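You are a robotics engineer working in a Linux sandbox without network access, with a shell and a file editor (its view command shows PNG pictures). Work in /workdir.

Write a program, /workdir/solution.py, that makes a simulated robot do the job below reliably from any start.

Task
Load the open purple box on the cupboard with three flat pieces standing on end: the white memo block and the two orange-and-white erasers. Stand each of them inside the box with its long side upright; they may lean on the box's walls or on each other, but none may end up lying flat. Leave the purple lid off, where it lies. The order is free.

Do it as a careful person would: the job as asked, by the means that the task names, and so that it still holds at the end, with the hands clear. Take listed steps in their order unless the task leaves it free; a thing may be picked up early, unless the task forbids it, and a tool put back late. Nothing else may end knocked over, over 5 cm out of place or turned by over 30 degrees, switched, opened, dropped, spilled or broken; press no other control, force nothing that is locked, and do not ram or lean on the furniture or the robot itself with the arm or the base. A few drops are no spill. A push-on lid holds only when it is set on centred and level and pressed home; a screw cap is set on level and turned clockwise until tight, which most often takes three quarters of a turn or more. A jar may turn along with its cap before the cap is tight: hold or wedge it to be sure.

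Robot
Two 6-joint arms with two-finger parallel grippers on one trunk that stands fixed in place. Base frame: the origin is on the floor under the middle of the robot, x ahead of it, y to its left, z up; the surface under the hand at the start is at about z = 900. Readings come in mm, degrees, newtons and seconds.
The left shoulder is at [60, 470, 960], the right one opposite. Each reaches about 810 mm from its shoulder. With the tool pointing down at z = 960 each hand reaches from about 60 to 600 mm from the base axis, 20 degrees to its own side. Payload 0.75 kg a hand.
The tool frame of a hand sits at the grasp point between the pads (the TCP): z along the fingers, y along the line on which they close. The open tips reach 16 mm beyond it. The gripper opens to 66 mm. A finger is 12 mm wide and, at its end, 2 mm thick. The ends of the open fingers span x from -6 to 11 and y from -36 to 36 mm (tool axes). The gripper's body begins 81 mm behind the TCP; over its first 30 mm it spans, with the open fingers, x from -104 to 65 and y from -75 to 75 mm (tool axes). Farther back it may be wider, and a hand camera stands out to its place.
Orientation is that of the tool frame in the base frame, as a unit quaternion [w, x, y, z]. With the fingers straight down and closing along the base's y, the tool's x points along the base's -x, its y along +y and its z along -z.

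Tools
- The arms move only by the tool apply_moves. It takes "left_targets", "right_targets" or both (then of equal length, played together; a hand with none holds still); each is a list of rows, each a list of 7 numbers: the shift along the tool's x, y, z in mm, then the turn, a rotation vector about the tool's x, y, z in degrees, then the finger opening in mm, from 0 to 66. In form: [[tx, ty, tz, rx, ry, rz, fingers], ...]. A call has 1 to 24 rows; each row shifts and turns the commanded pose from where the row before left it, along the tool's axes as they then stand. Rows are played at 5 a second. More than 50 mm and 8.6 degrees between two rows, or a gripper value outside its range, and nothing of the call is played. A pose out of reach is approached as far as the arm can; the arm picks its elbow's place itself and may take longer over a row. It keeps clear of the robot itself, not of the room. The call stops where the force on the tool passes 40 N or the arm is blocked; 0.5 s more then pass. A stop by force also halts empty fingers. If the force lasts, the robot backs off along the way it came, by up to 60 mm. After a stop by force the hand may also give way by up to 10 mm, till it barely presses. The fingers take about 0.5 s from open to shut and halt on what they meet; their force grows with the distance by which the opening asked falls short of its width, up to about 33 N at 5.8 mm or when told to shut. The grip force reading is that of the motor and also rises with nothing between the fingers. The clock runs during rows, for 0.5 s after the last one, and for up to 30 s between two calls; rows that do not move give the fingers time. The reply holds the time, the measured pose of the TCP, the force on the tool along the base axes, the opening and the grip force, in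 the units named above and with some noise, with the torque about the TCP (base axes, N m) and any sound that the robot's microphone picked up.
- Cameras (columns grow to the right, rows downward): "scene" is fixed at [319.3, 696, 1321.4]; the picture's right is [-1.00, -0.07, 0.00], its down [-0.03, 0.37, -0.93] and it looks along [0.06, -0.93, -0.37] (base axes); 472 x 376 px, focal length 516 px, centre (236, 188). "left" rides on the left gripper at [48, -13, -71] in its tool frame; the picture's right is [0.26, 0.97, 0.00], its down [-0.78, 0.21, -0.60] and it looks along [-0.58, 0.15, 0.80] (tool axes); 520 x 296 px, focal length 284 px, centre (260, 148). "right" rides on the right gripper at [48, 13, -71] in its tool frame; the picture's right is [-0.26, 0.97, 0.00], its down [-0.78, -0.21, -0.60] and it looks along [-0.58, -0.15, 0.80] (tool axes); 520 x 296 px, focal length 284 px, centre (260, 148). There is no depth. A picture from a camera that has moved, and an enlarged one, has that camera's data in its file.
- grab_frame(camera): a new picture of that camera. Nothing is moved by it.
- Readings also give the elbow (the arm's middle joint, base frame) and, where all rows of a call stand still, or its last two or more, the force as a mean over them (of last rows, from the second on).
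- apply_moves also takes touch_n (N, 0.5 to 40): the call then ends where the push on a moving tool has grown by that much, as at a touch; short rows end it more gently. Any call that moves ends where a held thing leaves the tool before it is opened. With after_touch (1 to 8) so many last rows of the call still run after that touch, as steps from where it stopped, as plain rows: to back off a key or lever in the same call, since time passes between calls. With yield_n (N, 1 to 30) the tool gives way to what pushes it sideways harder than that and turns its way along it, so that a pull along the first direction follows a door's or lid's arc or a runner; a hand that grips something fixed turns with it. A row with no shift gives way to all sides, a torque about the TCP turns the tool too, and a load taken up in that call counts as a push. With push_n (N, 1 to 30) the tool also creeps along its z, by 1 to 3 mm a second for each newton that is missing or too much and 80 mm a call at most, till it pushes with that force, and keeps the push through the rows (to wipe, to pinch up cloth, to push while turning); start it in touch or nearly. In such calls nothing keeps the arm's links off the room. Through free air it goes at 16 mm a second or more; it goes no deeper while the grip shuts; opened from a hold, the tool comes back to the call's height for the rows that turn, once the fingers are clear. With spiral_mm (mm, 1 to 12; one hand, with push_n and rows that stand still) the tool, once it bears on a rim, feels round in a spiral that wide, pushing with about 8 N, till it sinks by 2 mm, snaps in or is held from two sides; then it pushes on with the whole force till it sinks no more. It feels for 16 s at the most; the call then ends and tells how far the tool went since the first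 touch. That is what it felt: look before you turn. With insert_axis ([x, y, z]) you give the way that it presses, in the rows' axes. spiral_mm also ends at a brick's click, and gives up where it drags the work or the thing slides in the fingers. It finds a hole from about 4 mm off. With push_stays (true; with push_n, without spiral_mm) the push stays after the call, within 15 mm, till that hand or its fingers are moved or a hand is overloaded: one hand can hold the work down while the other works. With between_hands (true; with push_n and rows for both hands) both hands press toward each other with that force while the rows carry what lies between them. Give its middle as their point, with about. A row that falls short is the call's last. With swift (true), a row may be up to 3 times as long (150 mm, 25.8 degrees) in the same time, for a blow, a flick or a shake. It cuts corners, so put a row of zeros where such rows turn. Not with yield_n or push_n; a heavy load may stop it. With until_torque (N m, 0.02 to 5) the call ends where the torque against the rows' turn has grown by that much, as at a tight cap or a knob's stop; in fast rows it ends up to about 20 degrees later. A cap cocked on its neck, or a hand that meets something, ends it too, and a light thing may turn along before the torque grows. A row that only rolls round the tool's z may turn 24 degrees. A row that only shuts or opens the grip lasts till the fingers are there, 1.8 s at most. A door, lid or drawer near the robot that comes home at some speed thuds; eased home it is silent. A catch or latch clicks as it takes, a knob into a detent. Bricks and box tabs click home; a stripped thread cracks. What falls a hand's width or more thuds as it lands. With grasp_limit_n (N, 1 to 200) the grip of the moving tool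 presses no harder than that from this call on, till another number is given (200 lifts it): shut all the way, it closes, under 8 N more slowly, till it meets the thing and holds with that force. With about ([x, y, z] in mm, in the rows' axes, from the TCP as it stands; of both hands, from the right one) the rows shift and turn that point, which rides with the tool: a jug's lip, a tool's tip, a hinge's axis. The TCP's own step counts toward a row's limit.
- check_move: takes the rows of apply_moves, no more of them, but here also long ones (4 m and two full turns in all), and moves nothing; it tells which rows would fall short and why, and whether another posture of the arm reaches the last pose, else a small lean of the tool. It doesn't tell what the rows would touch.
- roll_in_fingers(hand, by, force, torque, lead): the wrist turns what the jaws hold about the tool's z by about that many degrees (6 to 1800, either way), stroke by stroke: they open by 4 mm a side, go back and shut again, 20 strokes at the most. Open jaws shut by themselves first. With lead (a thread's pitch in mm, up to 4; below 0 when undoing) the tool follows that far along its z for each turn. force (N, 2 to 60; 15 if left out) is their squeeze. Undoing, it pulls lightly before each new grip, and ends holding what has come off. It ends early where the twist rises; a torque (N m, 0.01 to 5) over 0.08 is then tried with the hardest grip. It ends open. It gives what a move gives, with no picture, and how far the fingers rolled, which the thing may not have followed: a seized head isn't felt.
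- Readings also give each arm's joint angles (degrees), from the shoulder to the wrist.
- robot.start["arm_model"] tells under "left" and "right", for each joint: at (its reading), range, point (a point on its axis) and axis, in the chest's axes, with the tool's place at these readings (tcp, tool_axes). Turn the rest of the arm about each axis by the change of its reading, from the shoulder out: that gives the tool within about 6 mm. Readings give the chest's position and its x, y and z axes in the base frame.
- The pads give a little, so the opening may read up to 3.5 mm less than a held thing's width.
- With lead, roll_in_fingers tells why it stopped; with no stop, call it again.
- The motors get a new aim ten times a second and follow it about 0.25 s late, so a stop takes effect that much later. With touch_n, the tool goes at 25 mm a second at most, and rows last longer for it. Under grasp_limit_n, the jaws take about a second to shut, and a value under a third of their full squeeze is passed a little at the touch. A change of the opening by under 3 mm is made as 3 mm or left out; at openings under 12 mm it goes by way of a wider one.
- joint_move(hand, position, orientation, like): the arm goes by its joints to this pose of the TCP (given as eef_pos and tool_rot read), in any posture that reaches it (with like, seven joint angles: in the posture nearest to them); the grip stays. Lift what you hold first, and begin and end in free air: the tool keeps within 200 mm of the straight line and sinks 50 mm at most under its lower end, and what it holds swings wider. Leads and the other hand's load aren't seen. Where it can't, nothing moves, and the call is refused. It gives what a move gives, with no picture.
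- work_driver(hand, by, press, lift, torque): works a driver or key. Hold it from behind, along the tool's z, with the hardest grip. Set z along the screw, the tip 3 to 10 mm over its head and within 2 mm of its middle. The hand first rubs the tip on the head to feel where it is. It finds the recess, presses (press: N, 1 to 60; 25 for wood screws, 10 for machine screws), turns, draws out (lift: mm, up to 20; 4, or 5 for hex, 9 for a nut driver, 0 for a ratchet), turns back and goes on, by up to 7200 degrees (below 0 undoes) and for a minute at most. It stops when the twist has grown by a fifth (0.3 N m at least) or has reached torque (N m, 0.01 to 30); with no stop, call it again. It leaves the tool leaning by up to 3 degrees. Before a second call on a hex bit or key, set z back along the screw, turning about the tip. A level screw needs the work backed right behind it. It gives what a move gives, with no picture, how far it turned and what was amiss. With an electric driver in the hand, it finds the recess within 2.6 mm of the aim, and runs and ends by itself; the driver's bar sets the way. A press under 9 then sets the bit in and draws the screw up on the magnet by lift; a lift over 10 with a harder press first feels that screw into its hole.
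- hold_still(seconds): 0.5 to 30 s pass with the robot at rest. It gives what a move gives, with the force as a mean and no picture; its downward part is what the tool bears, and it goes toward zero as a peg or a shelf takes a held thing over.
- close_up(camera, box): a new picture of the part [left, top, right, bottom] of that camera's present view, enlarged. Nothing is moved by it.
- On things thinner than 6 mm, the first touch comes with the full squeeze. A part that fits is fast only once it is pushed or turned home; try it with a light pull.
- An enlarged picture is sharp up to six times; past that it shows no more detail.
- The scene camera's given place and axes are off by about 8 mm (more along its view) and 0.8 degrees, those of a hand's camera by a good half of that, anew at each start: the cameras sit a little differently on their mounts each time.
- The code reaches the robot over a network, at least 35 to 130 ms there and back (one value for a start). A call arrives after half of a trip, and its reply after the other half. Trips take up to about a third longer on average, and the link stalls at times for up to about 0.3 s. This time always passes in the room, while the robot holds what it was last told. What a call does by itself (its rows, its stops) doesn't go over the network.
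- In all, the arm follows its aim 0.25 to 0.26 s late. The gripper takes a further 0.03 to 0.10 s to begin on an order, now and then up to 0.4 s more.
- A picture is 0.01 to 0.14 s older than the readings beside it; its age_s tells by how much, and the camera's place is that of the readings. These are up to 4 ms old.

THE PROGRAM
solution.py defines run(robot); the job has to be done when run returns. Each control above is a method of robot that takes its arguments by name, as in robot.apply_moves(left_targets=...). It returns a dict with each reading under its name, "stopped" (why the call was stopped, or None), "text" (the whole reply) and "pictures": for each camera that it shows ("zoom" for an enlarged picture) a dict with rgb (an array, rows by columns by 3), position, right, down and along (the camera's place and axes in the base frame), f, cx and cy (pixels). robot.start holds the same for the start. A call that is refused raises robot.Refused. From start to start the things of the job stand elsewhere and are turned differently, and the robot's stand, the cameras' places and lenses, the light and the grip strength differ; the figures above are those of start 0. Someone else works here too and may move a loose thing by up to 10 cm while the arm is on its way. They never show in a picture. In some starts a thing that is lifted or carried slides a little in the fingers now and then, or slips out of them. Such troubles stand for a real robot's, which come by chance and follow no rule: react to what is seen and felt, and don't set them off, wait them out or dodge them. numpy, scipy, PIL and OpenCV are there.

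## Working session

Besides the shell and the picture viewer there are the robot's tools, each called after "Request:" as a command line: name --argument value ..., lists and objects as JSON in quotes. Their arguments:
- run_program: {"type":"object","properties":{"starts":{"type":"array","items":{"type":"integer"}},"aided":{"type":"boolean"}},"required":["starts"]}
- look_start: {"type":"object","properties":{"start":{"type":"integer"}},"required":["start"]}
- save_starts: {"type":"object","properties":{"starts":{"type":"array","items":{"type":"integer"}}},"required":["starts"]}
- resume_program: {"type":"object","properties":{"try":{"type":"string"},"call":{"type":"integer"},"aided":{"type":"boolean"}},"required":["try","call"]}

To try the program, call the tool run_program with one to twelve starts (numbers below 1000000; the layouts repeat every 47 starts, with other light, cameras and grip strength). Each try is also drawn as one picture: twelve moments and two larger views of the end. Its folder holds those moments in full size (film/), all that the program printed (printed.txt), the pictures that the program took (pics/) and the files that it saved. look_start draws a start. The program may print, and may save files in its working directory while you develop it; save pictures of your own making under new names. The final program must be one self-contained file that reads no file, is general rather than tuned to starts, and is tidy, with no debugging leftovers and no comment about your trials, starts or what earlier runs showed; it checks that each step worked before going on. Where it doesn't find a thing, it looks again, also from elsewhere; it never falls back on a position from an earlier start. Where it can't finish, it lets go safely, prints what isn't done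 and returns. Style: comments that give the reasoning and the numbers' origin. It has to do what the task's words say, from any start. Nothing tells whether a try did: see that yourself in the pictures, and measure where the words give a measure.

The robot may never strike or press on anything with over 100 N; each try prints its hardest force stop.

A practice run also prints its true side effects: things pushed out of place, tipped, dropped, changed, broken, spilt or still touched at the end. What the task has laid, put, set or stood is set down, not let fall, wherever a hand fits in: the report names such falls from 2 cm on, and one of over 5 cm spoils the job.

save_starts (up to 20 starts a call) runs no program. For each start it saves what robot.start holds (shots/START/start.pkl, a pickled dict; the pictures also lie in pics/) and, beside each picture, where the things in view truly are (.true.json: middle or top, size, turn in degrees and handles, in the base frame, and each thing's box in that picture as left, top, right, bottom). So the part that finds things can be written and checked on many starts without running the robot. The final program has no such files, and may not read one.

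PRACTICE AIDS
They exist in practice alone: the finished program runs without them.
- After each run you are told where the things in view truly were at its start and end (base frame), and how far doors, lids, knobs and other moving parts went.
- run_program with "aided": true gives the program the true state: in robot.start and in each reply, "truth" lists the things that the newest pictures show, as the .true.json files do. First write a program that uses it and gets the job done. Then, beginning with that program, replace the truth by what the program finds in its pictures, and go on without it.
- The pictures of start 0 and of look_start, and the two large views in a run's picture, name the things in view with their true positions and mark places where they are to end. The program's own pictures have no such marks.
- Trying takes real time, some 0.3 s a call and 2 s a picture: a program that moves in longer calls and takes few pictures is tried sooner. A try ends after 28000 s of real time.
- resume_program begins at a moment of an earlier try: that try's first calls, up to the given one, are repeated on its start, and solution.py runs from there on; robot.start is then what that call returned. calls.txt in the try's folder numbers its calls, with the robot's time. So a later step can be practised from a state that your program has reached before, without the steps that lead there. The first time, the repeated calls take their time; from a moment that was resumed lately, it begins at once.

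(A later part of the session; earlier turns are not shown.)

View /workdir/pics/m2.png

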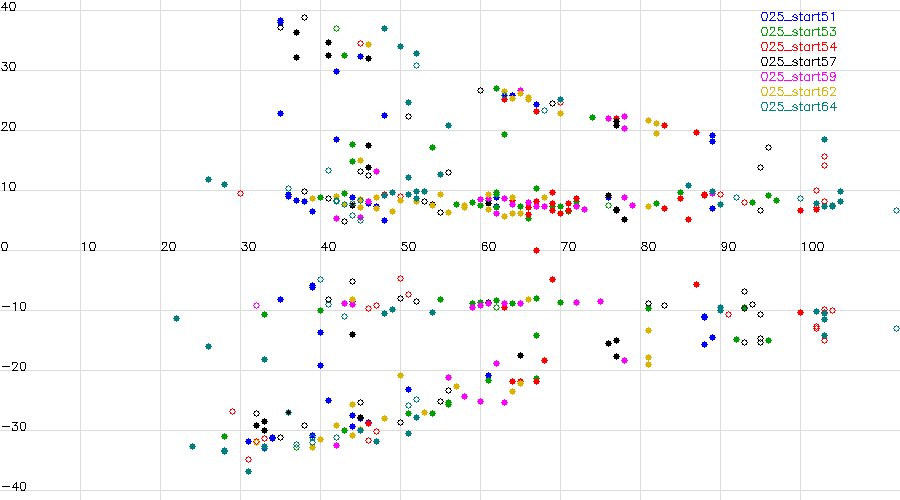

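```bash
cd /workdir; ls; wc -l src/*.py; pgrep -af python; tail -5 /tmp/ra.txt; cat src/a_head.py src/d_arm.py
```

```text
build.sh
chk.py
dev
fallback_024.py
lg.sh
mont.py
pics
runs
shots
solution.py
src
src_v1
src_v2
start0
summ.py
tile.py
  105 src/a_head.py
   60 src/b_shapes.py
  312 src/c_vision.py
  256 src/d_arm.py
   83 src/e_world.py
  321 src/f_plan.py
  273 src/g_scout.py
  369 src/h_job.py
 1779 total
r90 box[549.  46.] | era l a35 c0.4 @36 h-75 l4 q60/46 | era l a35 c0.8 @35 h15 l4 q45/69 | mem l a35 c-1.0 @18 h-75 l2 q63/47 47s
r92 box[540.  92.] | era l a35 c0.4 @35 h18 l4 q62/65 | era r a30 c4.4 @19 h38 l4 q30/38 | mem l a35 c-2.2 @36 h-72 l2 q72/43 26s
r94 box[543. -25.] | era r a35 c0.5 @35 h2 l4 q51/54 | era r a35 c1.0 @36 h92 l4 q46/62 | mem l a30 c0.0 @16 h-13 l2 q49/46 42s
r96 box[533. -45.] | era r a35 c0.4 @36 h68 l4 q65/38 | era l a35 c3.8 @24 h-42 l0 q56/26 | mem l a30 c1.0 @8 h-82 l2 q46/50 33s
r98 box[ 636. -119.] | era r a35 c0.6 @36 h13 l4 q52/38 | era r a35 c1.5 @19 h28 l4 q64/26 | mem r a40 c3.9 @-8 h13 l2 q65/38 25s
"""Stand the memo block and the two erasers on end in the open purple box.

A piece that lies flat is pinched across its width near one end, with the hand leaning towards
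the other end.  Rolled over by half a turn and leant a little further, the same grasp holds the
piece upright, and the fingers stay above the box's rim while it is set down.

The joint readings are off by some degrees, so each arm is first calibrated by looking at the box
from several postures, and every grasp and placing is aimed from a fresh, close picture.

Lengths are in mm and angles in degrees.  A pose is a 4 x 4 matrix, in the base frame unless its
name or description says otherwise.
"""
import functools
import itertools
from collections import namedtuple

import cv2
import numpy as np
from scipy.spatial.transform import Rotation

TABLE = 900.0           # height of the cupboard's top, from the robot's description
AREA = np.array([(250, -400), (800, 450)])      # corners of what the arms can reach at that height
DEG = np.pi / 180


class Trouble(Exception):
    """A step did not work; the message says what was seen or felt."""


class Overload(Trouble):
    """A move was stopped by the force reading."""


# ----------------------------------------------------------------------------------- geometry

def rot_y(angle):
    c, s = np.cos(angle * DEG), np.sin(angle * DEG)
    return np.array([[c, 0, s], [0, 1, 0], [-s, 0, c]])


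def rot_z(angle):
    c, s = np.cos(angle * DEG), np.sin(angle * DEG)
    return np.array([[c, -s, 0], [s, c, 0], [0, 0, 1]])


def turn(vector):
    return Rotation.from_rotvec(vector, degrees=True).as_matrix()


def turn_vector(rotation):
    return Rotation.from_matrix(rotation).as_rotvec(degrees=True)


def pose(rotation=np.eye(3), place=(0, 0, 0)):
    matrix = np.eye(4)
    matrix[:3, :3], matrix[:3, 3] = rotation, place
    return matrix


def inverse(frame):
    return pose(frame[:3, :3].T, -frame[:3, :3].T @ frame[:3, 3])


def carry(frame, points):
    """Points given in the frame, in the axes that the frame itself is given in."""
    return points @ frame[:3, :3].T + frame[:3, 3]


def shifted(frame, shift):
    return pose(frame[:3, :3], frame[:3, 3] + shift)


def nudged(frame, change):
    """The frame shifted by change[:3] and turned about its own origin by change[3:]."""
    return pose(turn(change[3:]) @ frame[:3, :3], frame[:3, 3] + change[:3])


def difference(frame, start):
    """The change that nudges start onto frame."""
    return np.r_[frame[:3, 3] - start[:3, 3], turn_vector(frame[:3, :3] @ start[:3, :3].T)]


def both_blocks(rotation):
    """Turns a change (shift and turn) into other axes."""
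    return np.kron(np.eye(2), rotation)


def bearing(vector):
    return np.arctan2(vector[1], vector[0]) / DEG


def wrapped(angle, period=360):
    return (angle + period / 2) % period - period / 2


def ramp(value, zero, one):
    return np.clip((value - zero) / (one - zero), 0, 1)


def tool_pose(place, heading, tilt, roll=0):
    """Fingers down, then leant by tilt to point along heading; the camera is underneath at
    roll 0 and on top at roll 180."""
    return pose(rot_z(heading) @ rot_y(180 - tilt) @ rot_z(roll), place)


# ---------------------------------------------------------------------------------------- arm

# Links and joint ranges from robot.start["arm_model"].  The joints are waist, shoulder, elbow,
# forearm roll, wrist pitch and wrist roll, with the signs made alike for both arms.
UPPER_ARM, FOREARM, HAND = np.array([59.55, 0, 300]), 300.0, 200.0
LOWEST = np.array([-175, -104, 2, -175, 5, -175])      # the wrist is kept bent one way, so it never flips
HIGHEST = np.array([175, 70, 178, 175, 126, 175])
STRAIGHT = np.arctan2(UPPER_ARM[0], UPPER_ARM[2]) / DEG       # the elbow's angle at full stretch
STRETCHED = 55                                                # under this, friction can read as over 30 N
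WIDE = 66.0                                                   # the fingers' full opening


def friction_lag(reach):
    """Measured less commanded angle of each joint after it has risen, and after it has fallen, as
    measured on these arms; the shoulder's grows with the wrist's level distance from it."""
    return (np.array([-.16, .002 * reach - .7, -.05, -.25, -.2, -.4]),
            np.array([.16, .0045 * reach + .25, .85, .25, .4, .15]))


def between(start, end, step, angle):
    """Poses along the straight way from start (left out) to end."""
    change = difference(end, start)
    count = int(max(np.linalg.norm(change[:3]) / step, np.linalg.norm(change[3:]) / angle)) + 1
    return [nudged(start, change * (i + 1) / count) for i in range(count)]


class Arm:
    """One arm with its camera.  Poses going in and out are true ones, as far as calibrated."""

    def __init__(self, robot, name):
        self.robot, self.name = robot, name
        self.side = 1 if name == "left" else -1
        self.signs = np.array([-self.side, 1, 1, -self.side, 1, -self.side])
        self.shoulder = np.add(robot.start["chest position"], robot.start["arm_model"][name]["point"][1])
        # What calibration finds: joint offsets, the shoulder's shift, the tool's shift and turn.
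        self.errors = np.zeros(15)
        self.lag_errors = np.zeros((2, 6))
        self.read(robot.start)
        self.command, self.aim, self.opening = self.joints, self.chain(self.joints)[0], WIDE
        self.reported_mount = inverse(self.chain(self.joints)[0]) @ camera_frame(robot.start["pictures"][name])
        self.mount = self.reported_mount
        self.calibrated = False
        self.failed = []          # poses at which the handling went wrong

    # kinematics

    def chain(self, joints):
        """The tool's pose, and how it changes with each joint (6 x 6), for an ideal arm."""
        waist = rot_z(joints[0])
        upper = waist @ rot_y(joints[1])
        fore = upper @ rot_y(joints[2])
        rolled = fore @ rot_z(joints[3])
        hand = rolled @ rot_y(joints[4]) @ rot_z(joints[5])
        elbow = self.shoulder + upper @ UPPER_ARM
        wrist = elbow + fore[:, 2] * FOREARM
        tip = wrist + hand[:, 2] * HAND
        axes = np.array([waist[:, 2], waist[:, 1], waist[:, 1], fore[:, 2], rolled[:, 1], hand[:, 2]])
        pivots = np.array([self.shoulder, self.shoulder, elbow, wrist, wrist, wrist])
        return pose(hand, tip), np.c_[np.cross(axes, tip - pivots) * DEG, axes].T

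    def tool(self, joints=None):
        """The true pose of the tool at these readings, or now."""
        ideal = self.chain((self.joints if joints is None else joints) + self.errors[:6])[0]
        return shifted(ideal, self.errors[6:9]) @ nudged(np.eye(4), self.errors[9:])

    def solve(self, target, bend=8):
        """The readings at which the tool is at target, with the elbow bent by at least so much and
        the other joints off their stops; None if there are none."""
        ideal = shifted(target @ inverse(nudged(np.eye(4), self.errors[9:])), -self.errors[6:9])
        wrist = ideal[:3, 3] - HAND * ideal[:3, 2] - self.shoulder
        upper = np.linalg.norm(UPPER_ARM)
        cosine = (wrist @ wrist - upper ** 2 - FOREARM ** 2) / (2 * upper * FOREARM)
        if not -1 < cosine < np.cos(bend * DEG):
            return None
        elbow = np.arccos(cosine)
        shoulder = (np.arctan2(np.hypot(*wrist[:2]), wrist[2])
                    - np.arctan2(FOREARM * np.sin(elbow), upper + FOREARM * cosine))
        hand = (rot_z(bearing(wrist)) @ rot_y((shoulder + elbow) / DEG)).T @ ideal[:3, :3]
        joints = np.array([bearing(wrist), shoulder / DEG - STRAIGHT, elbow / DEG + STRAIGHT, bearing(hand[:, 2]),
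                           np.arccos(np.clip(hand[2, 2], -1, 1)) / DEG, bearing(hand[2] * [-1, 1, 1])])
        joints = wrapped(joints - self.errors[:6])
        return joints if (joints > LOWEST + 2).all() and (joints < HIGHEST - 2).all() else None

    def inward(self, tool):
        """The level direction from the wrist to the shoulder."""
        return -rot_z(bearing(tool[:3, 3] - HAND * tool[:3, 2] - self.shoulder))[:, 0]

    def within_reach(self, target, bend=20):
        """Target, drawn towards the shoulder as far as it takes to reach it; or None."""
        poses = (shifted(target, self.inward(target) * distance) for distance in range(0, 200, 3))
        return next((near for near in poses if self.solve(near, bend) is not None), None)

    def doubt(self, tool):
        """A cost for going where something has gone wrong before."""
        return 3 * sum(np.linalg.norm(difference(tool, other)) < 20 for other in self.failed)

    def refined(self, joints, reported):
        """Joint readings come to .1 degree, a millimetre at the tool; its pose tells more."""
        ideal, slope = self.chain(joints)
        weights = np.array([10, 10, 10, 8, 8, 8])
        slope, miss = slope * weights[:, None], difference(reported, ideal) * weights
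        return joints + np.linalg.solve(slope.T @ slope + 100 * np.eye(6), slope.T @ miss)

    # moving

    def read(self, reply):
        w, x, y, z = reply[self.name + "_tool_rot"]
        reported = pose(Rotation.from_quat([x, y, z, w]).as_matrix(), reply[self.name + "_eef_pos"])
        self.joints = self.refined(np.delete(reply[self.name + "_joint angles"], 2) * self.signs, reported)
        self.width, self.force = reply[self.name + "_opening"], np.linalg.norm(reply[self.name + "_ft_force"])

    def take(self, reply):
        """Reads the reply to a move.  After a stop the robot commands the pose that it measures."""
        self.read(reply)
        if reply["stopped"]:
            self.command, self.aim = self.joints, self.chain(self.joints)[0]
            raise (Overload if "force" in reply["stopped"] else Trouble)(f"the {self.name} arm {reply['stopped']}")

    def expected_lag(self, joints):
        reach = np.linalg.norm(UPPER_ARM) * np.sin((joints[1] + STRAIGHT) * DEG) + FOREARM * np.sin(sum(joints[1:3]) * DEG)
        return np.array(friction_lag(reach)) + self.lag_errors

    def send(self, commands, **options):
        """Plays commanded joint angles as rows, split to stay under the limits of a row."""
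        poses, rows = [self.chain(self.command)[0]], []
        for command in commands:
            poses += between(poses[-1], self.chain(command)[0], 45, 8)
        for target in poses[1:]:
            # Rows count to a tenth only, so what is rounded off is carried over to the next.
            step = inverse(self.aim) @ target
            row = np.r_[step[:3, 3], turn_vector(step[:3, :3])].round(1)
            self.aim = self.aim @ pose(turn(row[3:]), row[:3])
            rows.append([*row.tolist(), self.opening])
        self.command = commands[-1]
        for first in range(0, len(rows), 24):
            self.take(self.robot.apply_moves(**{self.name + "_targets": rows[first:first + 24]}, **options))

    def lead(self, path, free=False):
        """Takes the joints through path, each command leading by the joint's friction lag.
        If the hand ends free of any touch, what it is left short of improves those lags."""
        lag, last, commands = self.joints - self.command, self.joints, []
        runs = np.zeros(6)        # how far each joint has gone since it last turned back
        for joints in path:
            change = np.where(np.abs(joints - last) > .02, joints - last, 0)
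            ahead = np.select([change > 0, change < 0], self.expected_lag(joints), lag)
            if not commands:
                commands.append(last - lag - .8 * (ahead - lag))     # take up the slack first
            commands.append(joints - ahead)
            runs = np.where(change * runs < 0, change, runs + change)
            lag, last = ahead, joints
        self.send(commands)
        if free:
            # A Kalman step.  The robot's own aim scatters from move to move by .35 mm and .12
            # degrees, which is a degree at a stretched elbow; a lag is known to .35 degrees.
            driven = np.flatnonzero(np.abs(runs) > .25)
            scatter = (np.linalg.inv(self.chain(self.joints)[1]) * np.repeat([.35, .12], 3))[driven]
            gain = np.linalg.inv(np.eye(len(driven)) + scatter @ scatter.T / .35 ** 2)
            self.lag_errors[(runs[driven] < 0).astype(int), driven] += gain @ (self.joints - last)[driven]
            self.lag_errors = np.clip(self.lag_errors, -1, 1)

    def inch(self, joints):
        """One step in which shoulder and elbow first both rise and then both sink.  That way their
        friction reads as some 10 N, so anything much above that is a real touch."""
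        lift = np.minimum(self.joints - joints, 0)[1:3] - .6
        for goal in (joints + np.r_[0, lift, 0, -lift.sum(), 0], joints):
            self.lead([goal])
            if self.force > 32:
                raise Trouble(f"the {self.name} hand has met something")

    def follow(self, path, free=True):
        """Like lead.  When a stretched elbow turns against the shoulder, their friction alone can
        read as the 40 N that stop a move; the stretched part of the way is then gone in steps."""
        try:
            self.lead(path, free)
        except Overload:
            if self.joints[2] > STRETCHED:
                raise
            for joints in path[np.argmin(np.abs(path - self.joints).sum(1)):]:
                if min(joints[2], self.joints[2]) < STRETCHED:
                    self.inch(joints)
                else:
                    self.lead([joints])

    def move(self, target, step=15, free=True):
        """In a straight line, by step mm a row."""
        path = [None] if target is None else [self.solve(way, 3) for way in between(self.tool(), target, step, step / 3)]
        path = [joints for joints in path[:-1] if joints is not None] + path[-1:]
        if path[-1] is None or np.abs(np.diff([self.joints] + path, axis=0)).max() > 45:
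            raise Trouble(f"a straight way is out of the {self.name} arm's reach")
        self.follow(path, free)

    def settle(self, target, level, height):
        """Corrects until the readings put the tool within so many mm of target, level and in
        height; returns whether that came to less than three times as much."""
        for tries in itertools.count():
            left = np.linalg.norm((self.tool() - target)[:3, 3] / (level, level, height))
            if left < 1 + tries / 4 or tries == 5:
                return left < 3
            # The joints slide true only when all of them move, so each try takes a short run-up.
            self.move(shifted(target, 3 * self.inward(target) + (0, 0, 5)), 4)
            self.move(target, 4)

    def swing(self, joints):
        """By the joints, for long ways in free air."""
        count = int(np.abs(joints - self.joints).max() / 5) + 2
        self.follow(np.linspace(self.joints, joints, count)[1:])

    def jump(self, joints):
        """The robot's own joint move, which also brings its command and ours back into step."""
        rising, falling = self.expected_lag(joints)
        command = joints - np.where(joints > self.joints, rising, falling)
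        target = self.chain(command)[0]
        try:
            reply = self.robot.joint_move(
                hand=self.name, position=target[:3, 3].tolist(),
                orientation=np.roll(Rotation.from_matrix(target[:3, :3]).as_quat(), 1).tolist(),
                like=np.insert(command * self.signs, 2, 0).tolist())
            self.command, self.aim = command, target
            self.take(reply)
            self.send([command])       # a still row lets the arm come to rest
        except (self.robot.Refused, Overload) as refusal:
            if isinstance(refusal, Overload) and self.joints[2] > STRETCHED:
                raise
            self.swing(joints)

    def rest(self):
        """Reads the arm afresh, once all has come to rest."""
        self.read(self.robot.hold_still(seconds=1))

    def grip(self, opening, **options):
        self.opening = float(opening)
        self.send([self.command] * 3, **options)

    # seeing

    def picture(self, whole=None, around=None):
        """A new picture; given the whole view and pixels in it, an enlarged one of these."""
        if whole is None:
            shot = self.robot.grab_frame(camera=self.name)["pictures"][self.name]
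        else:
            size = np.array(whole.hidden.shape[::-1])
            low, high = np.clip(around.min(0) - 6, 0, size), np.clip(around.max(0) + 6, 0, size)
            half = size / 2 * np.clip(((high - low) / size).max(), 1 / 6, 1)     # sharp up to six times
            middle = np.clip((low + high) / 2, half, size - half)
            box = np.r_[middle - half, middle + half].round(1).tolist()
            shot = self.robot.close_up(camera=self.name, box=box)["pictures"]["zoom"]
        picture = Picture(shot, None if whole is None else whole.cast)
        picture.joints = self.refined(self.joints, camera_frame(shot) @ inverse(self.reported_mount))
        picture.camera = self.tool(picture.joints) @ self.mount
        return picture

    def hide_fingers(self, picture):
        for side in (-1, 1):
            picture.hide(carry(inverse(self.mount), finger(side, self.width)))
```

```bash
cd /workdir; cat src/h_job.py
```

```text
# ----------------------------------------------------------------------------------- handling

GRIP = 28       # N; firm, since the pieces are pinched far from their middle
DETOUR = 3      # the cost of handling a piece twice: as much as an elbow that is 24 degrees too straight
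PINCH = np.array([4, 0, 12])      # the middle of the pinched patch, in the tool frame


class Job(Scout):

    def look_again(self, arm, piece):
        """From close by; a piece that is gone from there is forgotten, so that it is searched for."""
        before = piece.pose
        if not self.look(arm, piece, shown=.3):
            self.pieces.remove(piece)
            raise Trouble(f"the {piece.kind.name} is no longer where it was")
        if np.linalg.norm((piece.pose - before)[:2, 3]) > 15:
            raise Trouble(f"the {piece.kind.name} is not quite where it was")

    def is_held(self):
        return abs(self.load.arm.width - self.load.piece.kind.size[1]) < 4

    def check_hold(self):
        """Feels that the piece is still there, and measures how it sits in the fingers.
        Returns whether the picture showed that clearly."""
        arm, piece, hold, _ = self.load
        kind = piece.kind
        if not self.is_held():
            raise Trouble(f"the {kind.name} is not in the fingers")
        # Between the pads it can slide along x and z, and turn about y.
        axes = both_blocks(arm.mount[:3, :3].T)
        spread = axes @ np.diag([4, 1, 4, 1, 6, 1]) ** 2 @ axes.T
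        whole = self.view(arm, piece)
        close = self.enlarged(arm, piece, whole, inverse(arm.mount) @ hold)
        best, before = .68, inverse(arm.mount) @ hold
        for angle, slack in [(0, 1), (0, 4), (0, 10), (12, 6), (-12, 6), (25, 6), (-25, 6)]:
            guess = inverse(arm.mount) @ pose(rot_y(angle), PINCH - rot_y(angle) @ PINCH) @ hold
            rough = fit_thing(whole, kind, guess, spread, slack)
            fit = rough and fit_thing(close, kind, rough.seen, spread, min(slack, 2))
            if convincing(fit, best, .4):
                # A large slide is the less likely reading of a picture, so it has to fit all the better.
                worth = fit.match - np.abs(difference(fit.seen, before)).max() / 100
                if worth > best:
                    best, self.load = worth, self.load._replace(hold=arm.mount @ fit.seen)
            if best > .88:
                break
        return self.load.hold is not hold

    def pick(self, piece, plan):
        """Takes the piece up, aiming afresh from each picture on the way to it."""
        arm, kind = plan.arm, piece.kind

        def aimed_afresh():
            fresh = plan_pick(arm, kind, piece.pose, plan.end, plan.tilt, self.things(piece), margin=0)
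            if fresh is None:
                raise Trouble(f"the {kind.name} can't be taken as planned")
            return fresh

        arm.failed.append(plan.grasp)
        self.bring(arm, plan.look)
        arm.grip(open_for(kind))
        self.look_again(arm, piece)
        plan = aimed_afresh()
        arm.move(plan.over, 8)
        arm.settle(plan.over, 3, 6)
        self.look_again(arm, piece)
        plan = aimed_afresh()
        arm.move(plan.grasp, 6, free=False)
        for _ in range(2):
            if not arm.settle(plan.grasp, 2, 1.5):
                raise Trouble(f"the fingers do not get round the {kind.name}")
            self.look_again(arm, piece)
            plan = aimed_afresh()
            if np.linalg.norm((arm.tool() - plan.grasp)[:3, 3]) < 3:
                break
        arm.grip(0, grasp_limit_n=GRIP)
        self.load, piece.spot = Load(arm, piece, inverse(arm.tool()) @ piece.pose, plan), None
        self.check_hold()
        arm.failed.pop()
        arm.move(plan.over, 8)
        arm.move(plan.lifted, 20)
        self.check_hold()

    def lower(self, start, down):
        """From start until the piece rests, which should be at down.  Returns False, with the hand
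        back at start, if it is stopped well short of that."""
        arm, way = self.load.arm, difference(start, down)
        # In stages, so that the hand presses but little on anything that is in its way.
        for height in np.linspace(way[2], 10, int(way[2] / 25) + 2)[1:]:
            halt = nudged(down, way * height / way[2])
            arm.move(halt, 6, free=False)
            if height > 10 and arm.tool()[2, 3] > halt[2, 3] + 10:
                break
        else:
            arm.settle(halt, 2, 8)
            for depth in (2, 5, 8):
                before = arm.tool()[2, 3]
                arm.move(shifted(down, (0, 0, -depth)), 3, free=False)
                gap = arm.tool()[2, 3] - down[2, 3]
                if gap < 1 or abs(before - arm.tool()[2, 3]) < 1:
                    break
            # A piece that has slid in the fingers touches early.  The arm yields by 1 mm a newton,
            # and would spring down by as much when it lets go.
            if gap < 16:
                if gap + depth > 6:
                    arm.move(shifted(down, (0, 0, gap - 3)), 3, free=False)
                return True
        arm.move(start, 8)
        return False

    def let_go(self, opening):
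        arm, piece, hold, _ = self.load
        piece.pose, self.load = arm.tool() @ hold, None
        arm.grip(opening)

    def lay(self, plan):
        """Lays the held piece flat on the cupboard, going the way of a Pick backwards."""
        arm, piece = self.load[:2]
        self.travel(arm, plan.lifted)
        self.check_hold()
        sag = max(0, TABLE - carry(plan.grasp @ self.load.hold, piece.kind.hull)[:, 2].min())
        over, down = (arm.within_reach(shifted(tool, (0, 0, sag)), 4) for tool in (plan.over, plan.grasp))
        arm.move(over)
        if not self.lower(over, down):
            raise Trouble(f"something is under the {piece.kind.name}")
        self.let_go(open_for(piece.kind))
        arm.move(over, 8)
        self.rise(arm)
        self.look_after(arm, piece, plan.look)

    def look_after(self, arm, piece, tool):
        """Sees where a piece has got to; if it is not there, it is forgotten and searched for."""
        arm.grip(WIDE)
        self.travel(arm, arm.within_reach(tool))
        piece.pose = lying(piece.kind, *piece.pose[:2, 3], bearing(piece.pose[:, 0]))
        if not self.look(arm, piece):
            self.pieces.remove(piece)

    def draw(self, piece, plan):
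        """Slides a piece along the cupboard with the fingertips."""
        arm, planned = plan.arm, piece.pose
        arm.failed.append(plan.start)
        self.bring(arm, plan.look)
        self.look_again(arm, piece)
        before = piece.pose
        look, over, start, finish, clear, place = (shifted(each, (before - planned)[:3, 3]) for each in plan[2:8])
        arm.grip(plan.opening)
        arm.move(over, 8)
        arm.settle(over, 2, 3)
        piece.pose, piece.spot = place, None
        arm.move(start, 4, free=False)
        arm.move(finish, 5, free=False)
        arm.move(arm.within_reach(clear, 8), 10)
        self.look_after(arm, piece, shifted(look, (place - before)[:3, 3]))
        if np.linalg.norm((piece.pose - before)[:2, 3]) < 8:
            raise Trouble(f"the {piece.kind.name} does not slide")

    def vantage(self, arm, ready):
        """A pose near ready from which the camera sees the box past the fingers and their load."""
        picture, axes = self.view(arm), rot_z(bearing(ready[:, 2]))

        def worth(tool):
            shown = picture.shows(carry(inverse(tool @ arm.mount) @ self.box.pose, BOX.hull))
            return min(shown, .6) - np.linalg.norm((tool - ready)[:3, 3]) / 700

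        shifts = itertools.product((0, -30, -60), (0, -45, 45, -90, 90), (0, 40))
        tools = (arm.within_reach(shifted(ready, axes @ shift)) for shift in shifts)
        return max((tool for tool in tools if tool is not None), key=worth)

    def aim_into_box(self):
        """Brings the held piece over the box, until neither has shifted since the way in was planned."""
        arm, piece, _, pick = self.load
        kind = piece.kind

        def updated(plan, before):
            """The plan for the same place in the box as it is now seen, or None if that won't do."""
            shift = (self.box.pose - before)[:3, 3]
            if np.linalg.norm(shift) > 10 or abs(wrapped(bearing(self.box.pose[:, 0]) - bearing(before[:, 0]), 90)) > 4:
                return None
            stand = plan.stand._replace(place=shifted(plan.stand.place, shift))
            return plan_put(arm, kind, self.load.hold, stand, self.things(), margin=0)

        for _ in range(5):
            plan = best_put(arm, kind, self.load.hold, stands(kind, pick.end, self.box, self.standing()), self.things())
            if plan is None:
                break
            self.travel(arm, self.vantage(arm, plan.ready))
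            before, measured = self.box.pose, self.check_hold()
            if not self.look(arm, self.box, shown=.2):
                self.find_box(arm)
            plan = updated(plan, before)
            if plan is None:
                continue
            self.travel(arm, plan.ready)
            arm.move(plan.entry)
            before, measured = self.box.pose, self.check_hold() or measured
            # Here the hand may hide the box's outline; its colour still tells whether it is there.
            if not self.look(arm, self.box, shown=.2):
                picture = self.view(arm, self.box)
                measured &= not picture.lacks("purple", carry(inverse(picture.camera) @ before, BOX.hull))
            fresh = updated(plan, before)
            if fresh and measured:
                return fresh
            arm.failed.append(plan.down)
            arm.move(plan.ready)
        raise Trouble(f"there is no way into the box with the {kind.name} as it is held")

    def put(self):
        """Stands the held piece in the box."""
        arm, piece = self.load[:2]
        for _ in range(3):
            plan = self.aim_into_box()
            arm.failed.append(plan.down)
            arm.move(plan.entry, 8)
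            arm.settle(plan.entry, 3, 6)
            if self.lower(plan.entry, plan.down):
                break
            arm.move(plan.ready)
        else:
            raise Trouble(f"the {piece.kind.name} does not go down into the box")
        arm.failed.pop()
        self.let_go(release_for(piece.kind))
        piece.pose, piece.standing = self.on_foot(piece), True
        early = (0, 0, max(0, arm.tool()[2, 3] - plan.down[2, 3]))
        arm.move(arm.within_reach(shifted(plan.off, early), 4), 4)
        arm.move(plan.entry, 10)
        arm.move(plan.ready, 20)
        arm.grip(WIDE)
        self.look(arm, self.box, shown=.25)
        if not self.seen_standing(arm, piece):
            self.inspect([piece])

    def on_foot(self, piece):
        """Where a piece that is let go nearly upright comes to stand on the box's floor."""
        up = piece.pose[:3, 0] * np.sign(piece.pose[2, 0])
        foot = piece.pose[:3, 3] - up * piece.kind.size[0] / 2
        height = self.box.pose[2, 3] - BOX.size[2] / 2 + BOX_FLOOR + piece.kind.size[0] / 2
        return pose(turn(np.cross(up, (0, 0, 1)) / DEG) @ piece.pose[:3, :3], (*foot[:2], height))

    def seen_standing(self, arm, piece):
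        """Whether the picture shows the piece upright in the box, near where it was left."""
        kind, whole = piece.kind, self.view(arm, piece)
        guess = inverse(whole.camera) @ piece.pose
        if whole.shows(carry(guess, kind.hull)) < .25:
            return False
        close = self.view(arm, piece, whole, whole.project(carry(guess, cuboid(kind.size + 16))))
        for lean, slack in ((1.5, 2), (1.5, 5), (1.5, 10), (8, 7)):       # it may also have tipped against something
            spread = level_spread(whole, 5, 2, lean, 8)
            rough = fit_thing(whole, kind, guess, spread, slack)
            fit = rough and fit_thing(close, kind, rough.seen, spread, 2)
            if convincing(fit, .6, .25):
                place = close.camera @ fit.seen
                if abs(place[2, 0]) > np.cos(25 * DEG) and np.linalg.norm((place - piece.pose)[:3, 3]) < 15:
                    piece.pose = place if fit.shown > .5 else piece.pose
                    return True
        return False

    def inspect(self, pieces):
        """Looks into the box from several sides until each of pieces has been seen standing.
        One that isn't is looked for elsewhere; returns those that are nowhere to be seen."""
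        unseen = list(pieces)
        for arm, aside in itertools.product(self.working(), (0, 40, -40, 20, -20)):
            # From as steeply above as the arm can reach.
            tools = (self.aimed(arm, self.box.pose[:3, 3], aside, tilt, 180) for tilt in range(35, 75, 5))
            tool = next((tool for tool in tools if tool is not None), None)
            if tool is not None and unseen:
                self.bring(arm, tool)
                if self.look(arm, self.box, shown=.25):
                    unseen = [piece for piece in unseen if not self.seen_standing(arm, piece)]
        if unseen:
            self.pieces = [piece for piece in self.pieces if piece not in unseen]
            self.sweep(self.working(), PIECES, [OVERLOOKS])
            # What is not found lying anywhere is most likely hidden behind another piece.
            for piece in list(unseen):
                if self.missing(piece.kind):
                    self.pieces.append(piece)
                else:
                    unseen.remove(piece)
        return unseen

    def rise(self, arm):
        """Straight up, as far as the arm can, till the hand is clear of everything low."""
        here = arm.tool()
        high = arm.within_reach(shifted(here, (0, 0, TABLE + 160 - here[2, 3])), 12)
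        if high is not None and here[2, 3] < TABLE + 150:
            arm.move(high, 15)

    def recover(self):
        """After a trouble: what is still held goes back to where it lay, and the hands go up."""
        if self.load:
            arm, piece = self.load[:2]
            arm.rest()
            if self.is_held():
                self.rise(arm)
                self.lay(self.load.pick)
            else:
                self.pieces.remove(piece)
                self.load = None
                if arm.tool()[2, 3] < TABLE + 40:       # it may be pinched askew
                    arm.grip(max(open_for(piece.kind), min(WIDE, arm.width + 8)))
        for arm in self.arms:
            self.rise(arm)
            if arm.opening < WIDE:
                arm.grip(WIDE)

    def advance(self, waiting):
        """Takes one piece a step further: into the box if an arm can do that with one grasp."""
        chart = None
        # The erasers go first, to the far side, where the memo block before them fences them in.
        for _, group in itertools.groupby(sorted(waiting, key=lambda piece: piece.kind.name), lambda piece: piece.kind.name):
            options = [Options(self.working(), piece, self.box, self.things(piece)) for piece in group]
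            plans = [(each.direct(each.piece.pose), each.piece, 0) for each in options]
            if not any(plan and plan.cost < 2 * DETOUR for plan, _, _ in plans):
                for each in options:
                    chart = chart or self.chart()
                    chart.clear_under(each.piece)
                    plans.append((each.relay(chart) or each.draw(chart), each.piece, DETOUR))
            plan, piece, _ = min(plans, key=lambda entry: entry[0].cost + entry[2] if entry[0] else np.inf)
            if isinstance(plan, Pick):
                self.pick(piece, plan)
                return self.put()
            if isinstance(plan, Relay):
                self.pick(piece, plan.pick)
                return self.lay(plan.lay)
            if isinstance(plan, Draw):
                return self.draw(piece, plan)
        self.pieces = self.standing()       # perhaps they are not quite as they were seen
        raise Trouble(f"neither arm can get at the {waiting[0].kind.name}")

    def step(self):
        """Does the next thing that is needed.  At the end returns what there is to report."""
        if not self.working():
            self.get_bearings()
        complete = self.sweep(self.working(), PIECES)
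        waiting = [piece for piece in self.pieces if not piece.standing]
        if waiting:
            return self.advance(waiting)
        if not complete:
            raise Trouble("a piece is nowhere to be seen")
        unseen = self.inspect(self.pieces)
        if len(self.standing()) < 3:
            return None
        return "All three pieces were stood in the box." + "".join(
            f" The last look did not show one {piece.kind.name}." for piece in unseen)

    def do(self):
        report, troubles, upset = None, [], False
        for _ in range(40):
            try:
                if upset:
                    self.recover()
                    upset = False
                # Give up once the same thing has gone wrong four times, or too much has.
                if report or len(troubles) > 10 or any(troubles.count(each) > 3 for each in troubles):
                    for arm in self.arms:
                        self.park(arm)
                    break
                report = self.step()
            except Trouble as trouble:
                print(f"Trouble: {trouble}.")
                troubles.append(str(trouble))
                upset = True
        left = [MEMO.name, ERASER.name, ERASER.name]
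        for piece in self.standing():
            left.remove(piece.kind.name)
        print(report or f"Not done: not standing in the box: {', '.join(left)}.")


def run(robot):
    Job(robot).do()
```

```bash
cd /workdir; cat src/f_plan.py
```

```text
# ----------------------------------------------------------------------------------- planning

def edge_points(corners, spacing):
    """Points along the twelve edges of a solid whose eight corners are in cuboid()'s order."""
    pairs = [(i, i | bit) for i in range(8) for bit in (1, 2, 4) if not i & bit]
    return np.vstack([np.linspace(corners[i], corners[j], int(np.linalg.norm(corners[i] - corners[j]) / spacing) + 2)
                      for i, j in pairs])


# The gripper's body, the hand camera and the bracket opposite it, as boxes in the tool frame:
# from the robot's description and the scene camera's pictures.
BODY = np.vstack([edge_points(cuboid(np.subtract(high, low)) + np.add(high, low) / 2, 15) for low, high in [
    ((-40, -75, -140), (40, 75, -81)), ((-25, -64, -81), (25, 64, -50)),
    ((35, -32, -100), (65, 32, -60)), ((-108, -25, -120), (-40, 25, -96))]])
FLAT_THINGS = 15        # the body keeps above whatever lies flat on the cupboard


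def distance_to(points, thing):
    """How far points are from a thing, below 0 inside it; the box counts with its walls only."""
    own = np.abs(carry(inverse(thing.pose), points))
    beyond = own - thing.kind.size / 2
    if thing.kind is BOX:
        corner = beyond[:, :2] + BOX_CORNER
        outside = np.linalg.norm(np.maximum(corner, 0), axis=1) + np.minimum(corner.max(1), 0) - BOX_CORNER
        beyond = np.c_[np.abs(outside + BOX_WALL / 2) - BOX_WALL / 2, beyond[:, 2]]
    return np.linalg.norm(np.maximum(beyond, 0), axis=1) + np.minimum(beyond.max(1), 0)


def clearance(tools, opening, things, load=None):
    """The least room that the hand at these poses has, in mm; the body must leave 4 mm more.
    load is (kind, pose in the tool frame) of what it holds."""
    parts = [edge_points(finger(side, opening)[:8], 4) for side in (-1, 1)]
    if load:
        parts.append(carry(load[1], edge_points(cuboid(load[0].size), 4)))
    points = np.vstack([BODY, *parts])
    allowance = np.tile(np.where(np.arange(len(points)) < len(BODY), 4, 0), len(tools))
    points = np.vstack([carry(tool, points) for tool in tools])
    room = [points[allowance > 0, 2].min() - TABLE - FLAT_THINGS]
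    return min(room + [(distance_to(points, thing) - allowance).min() for thing in things])


def cheapest(plans):
    return min((plan for plan in plans if plan), key=lambda plan: plan.cost, default=None)


def way_through(*poses):
    return [poses[0]] + [way for start, end in zip(poses, poses[1:]) for way in between(start, end, 10, 10)]


def grasp_frame(kind, end, tilt):
    """The tool in the frame of a lying piece.  end (1 or -1) is the side along x that will be its
    foot; the fingers point that way and pinch the other end."""
    s, c = np.sin(tilt * DEG), np.cos(tilt * DEG)
    # The tip's edge runs from (x, z) = (-1, 16) to (8.9, 16).  Its second corner stays 1.5 mm over
    # the cupboard.  Its first reaches so far along the piece, and will be just below the box's rim
    # with an eraser, and above the erasers with the memo block.
    bite = 17 if kind is MEMO else 14
    place = (end * (bite - kind.size[0] / 2 - 16 * s - c), 0, 1.5 + 16 * c + 8.9 * s - kind.size[2] / 2)
    return tool_pose(place, 0 if end > 0 else 180, tilt)


def open_for(kind):
    return min(WIDE, kind.size[1] + 16)


def release_for(kind):
    return min(WIDE, kind.size[1] + 8)


def strain(joints):
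    """A cost for postures that are hard to steer: a stretched elbow or a straight wrist."""
    return max(0, 45 - joints[2]) / 8 + max(0, 14 - abs(joints[4])) / 4


# The way to a piece on the cupboard and back: tool poses from which it is seen, just over it,
# round it, and clear of everything with it.
Pick = namedtuple("Pick", "arm end tilt look over grasp lifted cost")


def plan_pick(arm, kind, place, end, tilt, things, margin=1):
    grasp = place @ grasp_frame(kind, end, tilt)
    over = shifted(grasp, (0, 0, kind.size[2] + 6) - 8 * grasp[:3, 2] * (1, 1, 0))
    joints = [arm.solve(tool, 5 + 7 * margin) for tool in (grasp, over)]
    if joints[0] is None or joints[1] is None:
        return None
    # The camera is underneath and sees the piece best from farther back along the fingers.
    look = arm.within_reach(shifted(grasp, (0, 0, 10) - 70 * grasp[:3, 2]))
    lifted = arm.within_reach(shifted(over, (0, 0, 100)))
    if look is None or lifted is None or np.linalg.norm((look - over)[:2, 3]) > 75:
        return None
    room = min(clearance(way_through(lifted, look, over, grasp), open_for(kind), things),
               clearance(way_through(over, lifted), kind.size[1], things, (kind, inverse(grasp) @ place)))
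    if room < 1.5 + 2 * margin:
        return None
    return Pick(arm, end, tilt, look, over, grasp, lifted, strain(joints[1]) + arm.doubt(grasp) + max(0, 10 - room) / 4)


def upright(kind, end, heading, lean):
    """A piece on its foot at the origin, the face it lay on towards heading and leaning that way."""
    rotation = rot_z(heading) @ rot_y(lean) @ rot_y(90) @ np.diag([1, -1, -1]) @ rot_z(0 if end > 0 else 180)
    return pose(rotation, (0, 0, -(kind.hull @ rotation[2]).min()))


Stand = namedtuple("Stand", "place heading cost")


def stands(kind, end, box, others):
    """Places in the box for a piece.  It stands by itself, but is safest as far ahead as there is
    room, with a wall or a neighbour right behind it."""
    floor = carry(box.pose, np.array([0, 0, BOX_FLOOR - BOX.size[2] / 2]))
    ahead = np.arange(-38, 55.)
    found = []
    # An eraser topples at 7.6 degrees and the memo block at 9.8; any error had best be to the wall.
    for skew, lean in itertools.product(range(0, 360, 5), (0, 2 if kind is MEMO else 3.5)):
        heading = wrapped(bearing(box.pose[:, 0]) + skew)
        if abs(heading) > 95:
            continue
        place, axes = upright(kind, end, heading, lean), rot_z(heading)
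        points = carry(place, edge_points(cuboid(kind.size), 8))
        for aside in ((-12, -6, 0, 6, 12) if kind is MEMO else (-22, -18, -9, 0, 9, 18, 22)):
            shifts = floor + axes[:, 1] * aside + axes[:, 0] * ahead[:, None]
            moved = (points + shifts[:, None]).reshape(-1, 3)
            room = np.min([distance_to(moved, thing) for thing in [box] + others], 0).reshape(len(ahead), -1).min(1)
            inside = np.abs(carry(inverse(box.pose), shifts)[:, :2]).max(1) < BOX.size[0] / 2
            free = inside & (room > 4)
            # Square to a wall is best; an eraser keeps to one side to leave room for the other.
            cost = abs(wrapped(skew, 90)) / 25 + abs(abs(aside) - (0 if kind is MEMO else 18)) / 6 + (lean == 0)
            for last in np.flatnonzero(free[:-1] & ~free[1:]):
                for at in [last] if lean else itertools.takewhile(lambda at: free[at], range(last, -1, -6)):
                    # An eraser in the near half would be in the way of the memo block.
                    hinders = 0 if kind is MEMO else max(0, 5 - ahead[at]) / 5
                    found.append(Stand(shifted(place, shifts[at]), heading, cost + hinders - ahead[at] / 15))
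    return found


# The way into the box: tool poses short of it, with the piece's foot over the rim, with the piece
# set down, and risen off it.
Put = namedtuple("Put", "arm stand ready entry down off cost")


def plan_put(arm, kind, hold, stand, things, margin=1):
    down, bend = stand.place @ inverse(hold), 5 + 7 * margin
    joints = arm.solve(down, bend)
    if joints is None:
        return None
    forward = rot_z(stand.heading)[:, 0]
    rise = np.array([0, 0, BOX.size[2] - BOX_FLOOR + 13])
    # The fingers leave upwards: should one brush the piece, it does not pull it over.
    off = arm.within_reach(shifted(down, (0, 0, 22)), bend)
    ready = arm.within_reach(shifted(down, rise + (0, 0, 20) - 75 * forward))
    # Coming down at a slant keeps the piece off the far wall and asks less reach of the arm.
    for setback in (12, 24, 36, 48) if off is not None and ready is not None else ():
        entry = shifted(down, rise - setback * forward)
        way = way_through(ready, entry, down)
        if any(arm.solve(tool, bend) is None for tool in way):
            continue
        room = clearance(way_through(down, off, entry), release_for(kind), things)
        if min(room, clearance(way, kind.size[1], things, (kind, hold))) < 1 + 1.5 * margin:
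            return None
        return Put(arm, stand, ready, entry, down, off, stand.cost + strain(joints) + arm.doubt(down) + max(0, 9 - room) / 2)
    return None


def best_put(arm, kind, hold, options, things):
    """The cheapest way into the box; those that promise most are checked first."""
    ranked, tool = [], inverse(hold)
    for stand in options:
        joints = arm.solve(stand.place @ tool, 12)
        if joints is not None:
            ranked.append((stand.cost + strain(joints), stand))
    best = None
    for least, stand in sorted(ranked, key=lambda entry: entry[0])[:80]:
        if best and best.cost < least + .3:
            break
        best = cheapest([best, plan_put(arm, kind, hold, stand, things)])
    return best


# The fingertips at a piece that they can't grasp: hooked behind it, or else pressed on its top.
Touch = namedtuple("Touch", "arm opening tool hooked cost")


def touches(arm, piece):
    """The Touches that the arm can reach."""
    size, middle = piece.kind.size, piece.pose[:3, 3]

    def tips_at(heading, tilt, ahead, height):
        """The lower corner of the fingertips so far ahead of the middle and above the cupboard."""
        frame = tool_pose(middle + rot_z(heading) @ (ahead, 0, height - size[2] / 2), heading, tilt)
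        return frame @ pose(place=(-8.9, 0, -16))

    found = []
    for tilt in (10, 20, 30, 35, 40, 45, 50):
        # Hooked tips pass 4 mm over the wood.  The fingers' undersides, which taper by 11 degrees,
        # meet the piece's upper edge; the wider they are spread, the less it can turn.
        behind = 5 + (size[2] - 4) * np.tan((tilt + 11) * DEG)
        for side, spread in itertools.product(range(4), (.7, .35)):
            tool = tips_at(bearing(piece.pose[:, 0]) + 90 * side, tilt, size[side % 2] / 2 + behind, 4)
            found.append(Touch(arm, spread * size[1 - side % 2], tool, True, tilt / 20 - 2 * spread))
        # Pressed tips grip no better than the wood, so they slide off if they start near the edge.
        for aside, ahead in itertools.product((0, -25, 25, -50, 50), (.25, 0, -.25)):
            tool = tips_at(bearing(middle - arm.shoulder) + aside, tilt, ahead * size[1], size[2])
            found.append(Touch(arm, size[1] / 3, tool, False, 4 - 4 * ahead + abs(aside) / 50))
    postures = [(touch, arm.solve(shifted(touch.tool, (0, 0, 15)), 10)) for touch in found]
    return [touch._replace(cost=touch.cost + strain(joints) + arm.doubt(touch.tool))
            for touch, joints in postures if joints is not None]


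# A stroke that slides a piece along the cupboard: tool poses from which it is seen, over the
# stroke, at its start and end, and clear of everything; and where the piece is expected then.
Draw = namedtuple("Draw", "arm opening look over start finish clear place cost")


def plan_draw(touch, piece, shift, things, chart):
    arm, opening, start, hooked, cost = touch
    forward = rot_z(bearing(start[:, 2]))[:, 0]
    # Friction keeps a piece on hooked fingers that pull up to some 25 degrees askew.
    askew = abs(wrapped(bearing(-shift) - bearing(forward))) if hooked else 0
    tips = carry(start, np.vstack([finger(side, opening)[:4] for side in (-1, 1)]))
    if askew > 25 or (hooked and not chart.is_bare(np.vstack([tips, tips + shift]))):
        return None
    over, finish = shifted(start, (0, 0, piece.kind.size[2] + 2)), shifted(start, shift)
    look = arm.within_reach(pose(start[:3, :3], piece.pose[:3, 3] - 75 * forward + (0, 0, 75)))
    clear = arm.within_reach(shifted(finish, (0, 0, 90)), 12)
    if look is None or clear is None or any(arm.solve(tool, 10) is None for tool in (over, finish)):
        return None
    room = clearance(way_through(look, over, start, finish, clear), opening, things)
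    if room < 3:
        return None
    # Sent 7 mm too deep, the arm presses with as many newtons, and the piece follows half the way.
    press = (0, 0, 0 if hooked else -7)
    return Draw(arm, opening, look, over, shifted(start, press), shifted(finish, press), clear,
                shifted(piece.pose, shift if hooked else shift / 2), cost + askew / 30 + max(0, 10 - room) / 4)


# Taking a piece up, and laying it down again where there is a direct way from.
Relay = namedtuple("Relay", "pick lay cost")


class Options:
    """Ways to bring one piece into the box, or nearer to that, as things now are."""

    def __init__(self, arms, piece, box, things):
        self.arms, self.piece, self.kind, self.things = arms, piece, piece.kind, things
        standing = [thing for thing in things if thing.standing]
        places = functools.cache(lambda end: stands(self.kind, end, box, standing))
        self.put = functools.cache(lambda arm, end, tilt: best_put(
            arm, self.kind, inverse(grasp_frame(self.kind, end, tilt)), places(end), [box] + standing))

    def pick(self, place, arm, end, tilt):
        return plan_pick(arm, self.kind, place, end, tilt, self.things)

    def any_picks(self, place):
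        """All grasps at place, the easiest first."""
        picks = [self.pick(place, *grasp) for grasp in itertools.product(self.arms, (1, -1), range(0, 50, 5))]
        return sorted(filter(None, picks), key=lambda pick: pick.cost + abs(pick.tilt - 20) / 20)

    def onward(self, arm, end, tilt):
        """The cost of standing the piece in the box with this grasp; infinite if it can't be done."""
        put = self.put(arm, end, tilt)
        if put is None:
            return np.inf
        # A piece that sags in the fingers is held as if it had been taken with more tilt.
        sagged = self.put(arm, end, tilt + 10)
        return .7 * put.cost + .3 * (sagged.cost if sagged else put.cost + 8) + abs(tilt - 33) / 10

    def direct(self, place):
        """The best grasp at place with which the same arm can stand the piece in the box."""
        picks = [self.pick(place, *grasp) for grasp in itertools.product(self.arms, (1, -1), range(20, 50, 5))]
        plans = [pick._replace(cost=pick.cost + self.onward(pick.arm, pick.end, pick.tilt)) for pick in picks if pick]
        return cheapest(plan for plan in plans if plan.cost < np.inf)

    def relay(self, chart):
        """The best Relay, or None."""
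        picks = self.any_picks(self.piece.pose)
        onward = [(self.onward(*grasp), grasp) for grasp in itertools.product(self.arms, (1, -1), (25, 30, 35, 40))]
        onward = sorted((entry for entry in onward if entry[0] < np.inf), key=lambda entry: entry[0])
        if not picks or not onward:
            return None
        spots = np.array(list(itertools.product(*(np.arange(low, high, 30) for low, high in AREA.T))))
        efforts = np.linalg.norm(spots - self.piece.pose[:2, 3], axis=1) / 200
        best, least = None, np.inf
        for index, yaw in itertools.product(np.argsort(efforts), range(0, 360, 20)):
            if efforts[index] + picks[0].cost + onward[0][0] >= least:
                break
            place = lying(self.kind, *spots[index], yaw)
            if not chart.is_bare(carry(place, cuboid(self.kind.size + 36))):
                continue
            lays = ((pick, self.pick(place, pick.arm, pick.end, pick.tilt)) for pick in picks[:8])
            pick, lay = next((pair for pair in lays if pair[1]), (None, None))
            for cost, grasp in onward if lay else []:
                cost += efforts[index] + pick.cost + lay.cost
                again = cost < least and self.pick(place, *grasp)
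                if again and cost + again.cost < least:
                    least = cost + again.cost
                    best = Relay(pick, lay, least)
        return best

    def draw(self, chart):
        """The best way to draw the piece towards where it can be grasped, or None."""
        piece, stuck = self.piece, not self.any_picks(self.piece.pose)
        ways = sorted((touch for arm in self.arms for touch in touches(arm, piece)), key=lambda touch: touch.cost)
        outline, best = carry(piece.pose, cuboid(self.kind.size + 12)), None
        for angle in np.arange(0, 360, 22.5):
            for distance in range(40, 170, 20):
                shift = rot_z(bearing(piece.pose[:, 0]) + angle)[:, 0] * distance
                swept = carry(piece.pose, edge_points(cuboid(self.kind.size), 6)) + np.linspace(shift / 4, shift, 8)[:, None]
                if (not chart.is_bare(np.vstack([outline, outline + shift]))
                        or min(distance_to(swept.reshape(-1, 3), thing).min() for thing in self.things) < 5):
                    break
                onward, extra = self.direct(shifted(piece.pose, shift)), distance / 60
                if stuck and not onward:        # from there it will have to be laid elsewhere first
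                    onward, extra = cheapest(self.any_picks(shifted(piece.pose, shift))), extra + 6
                for touch in ways if onward else []:
                    if best and touch.cost + onward.cost + extra > best.cost:
                        break
                    plan = plan_draw(touch, piece, shift, self.things, chart)
                    best = cheapest([best, plan and plan._replace(cost=plan.cost + onward.cost + extra)])
        return best
```

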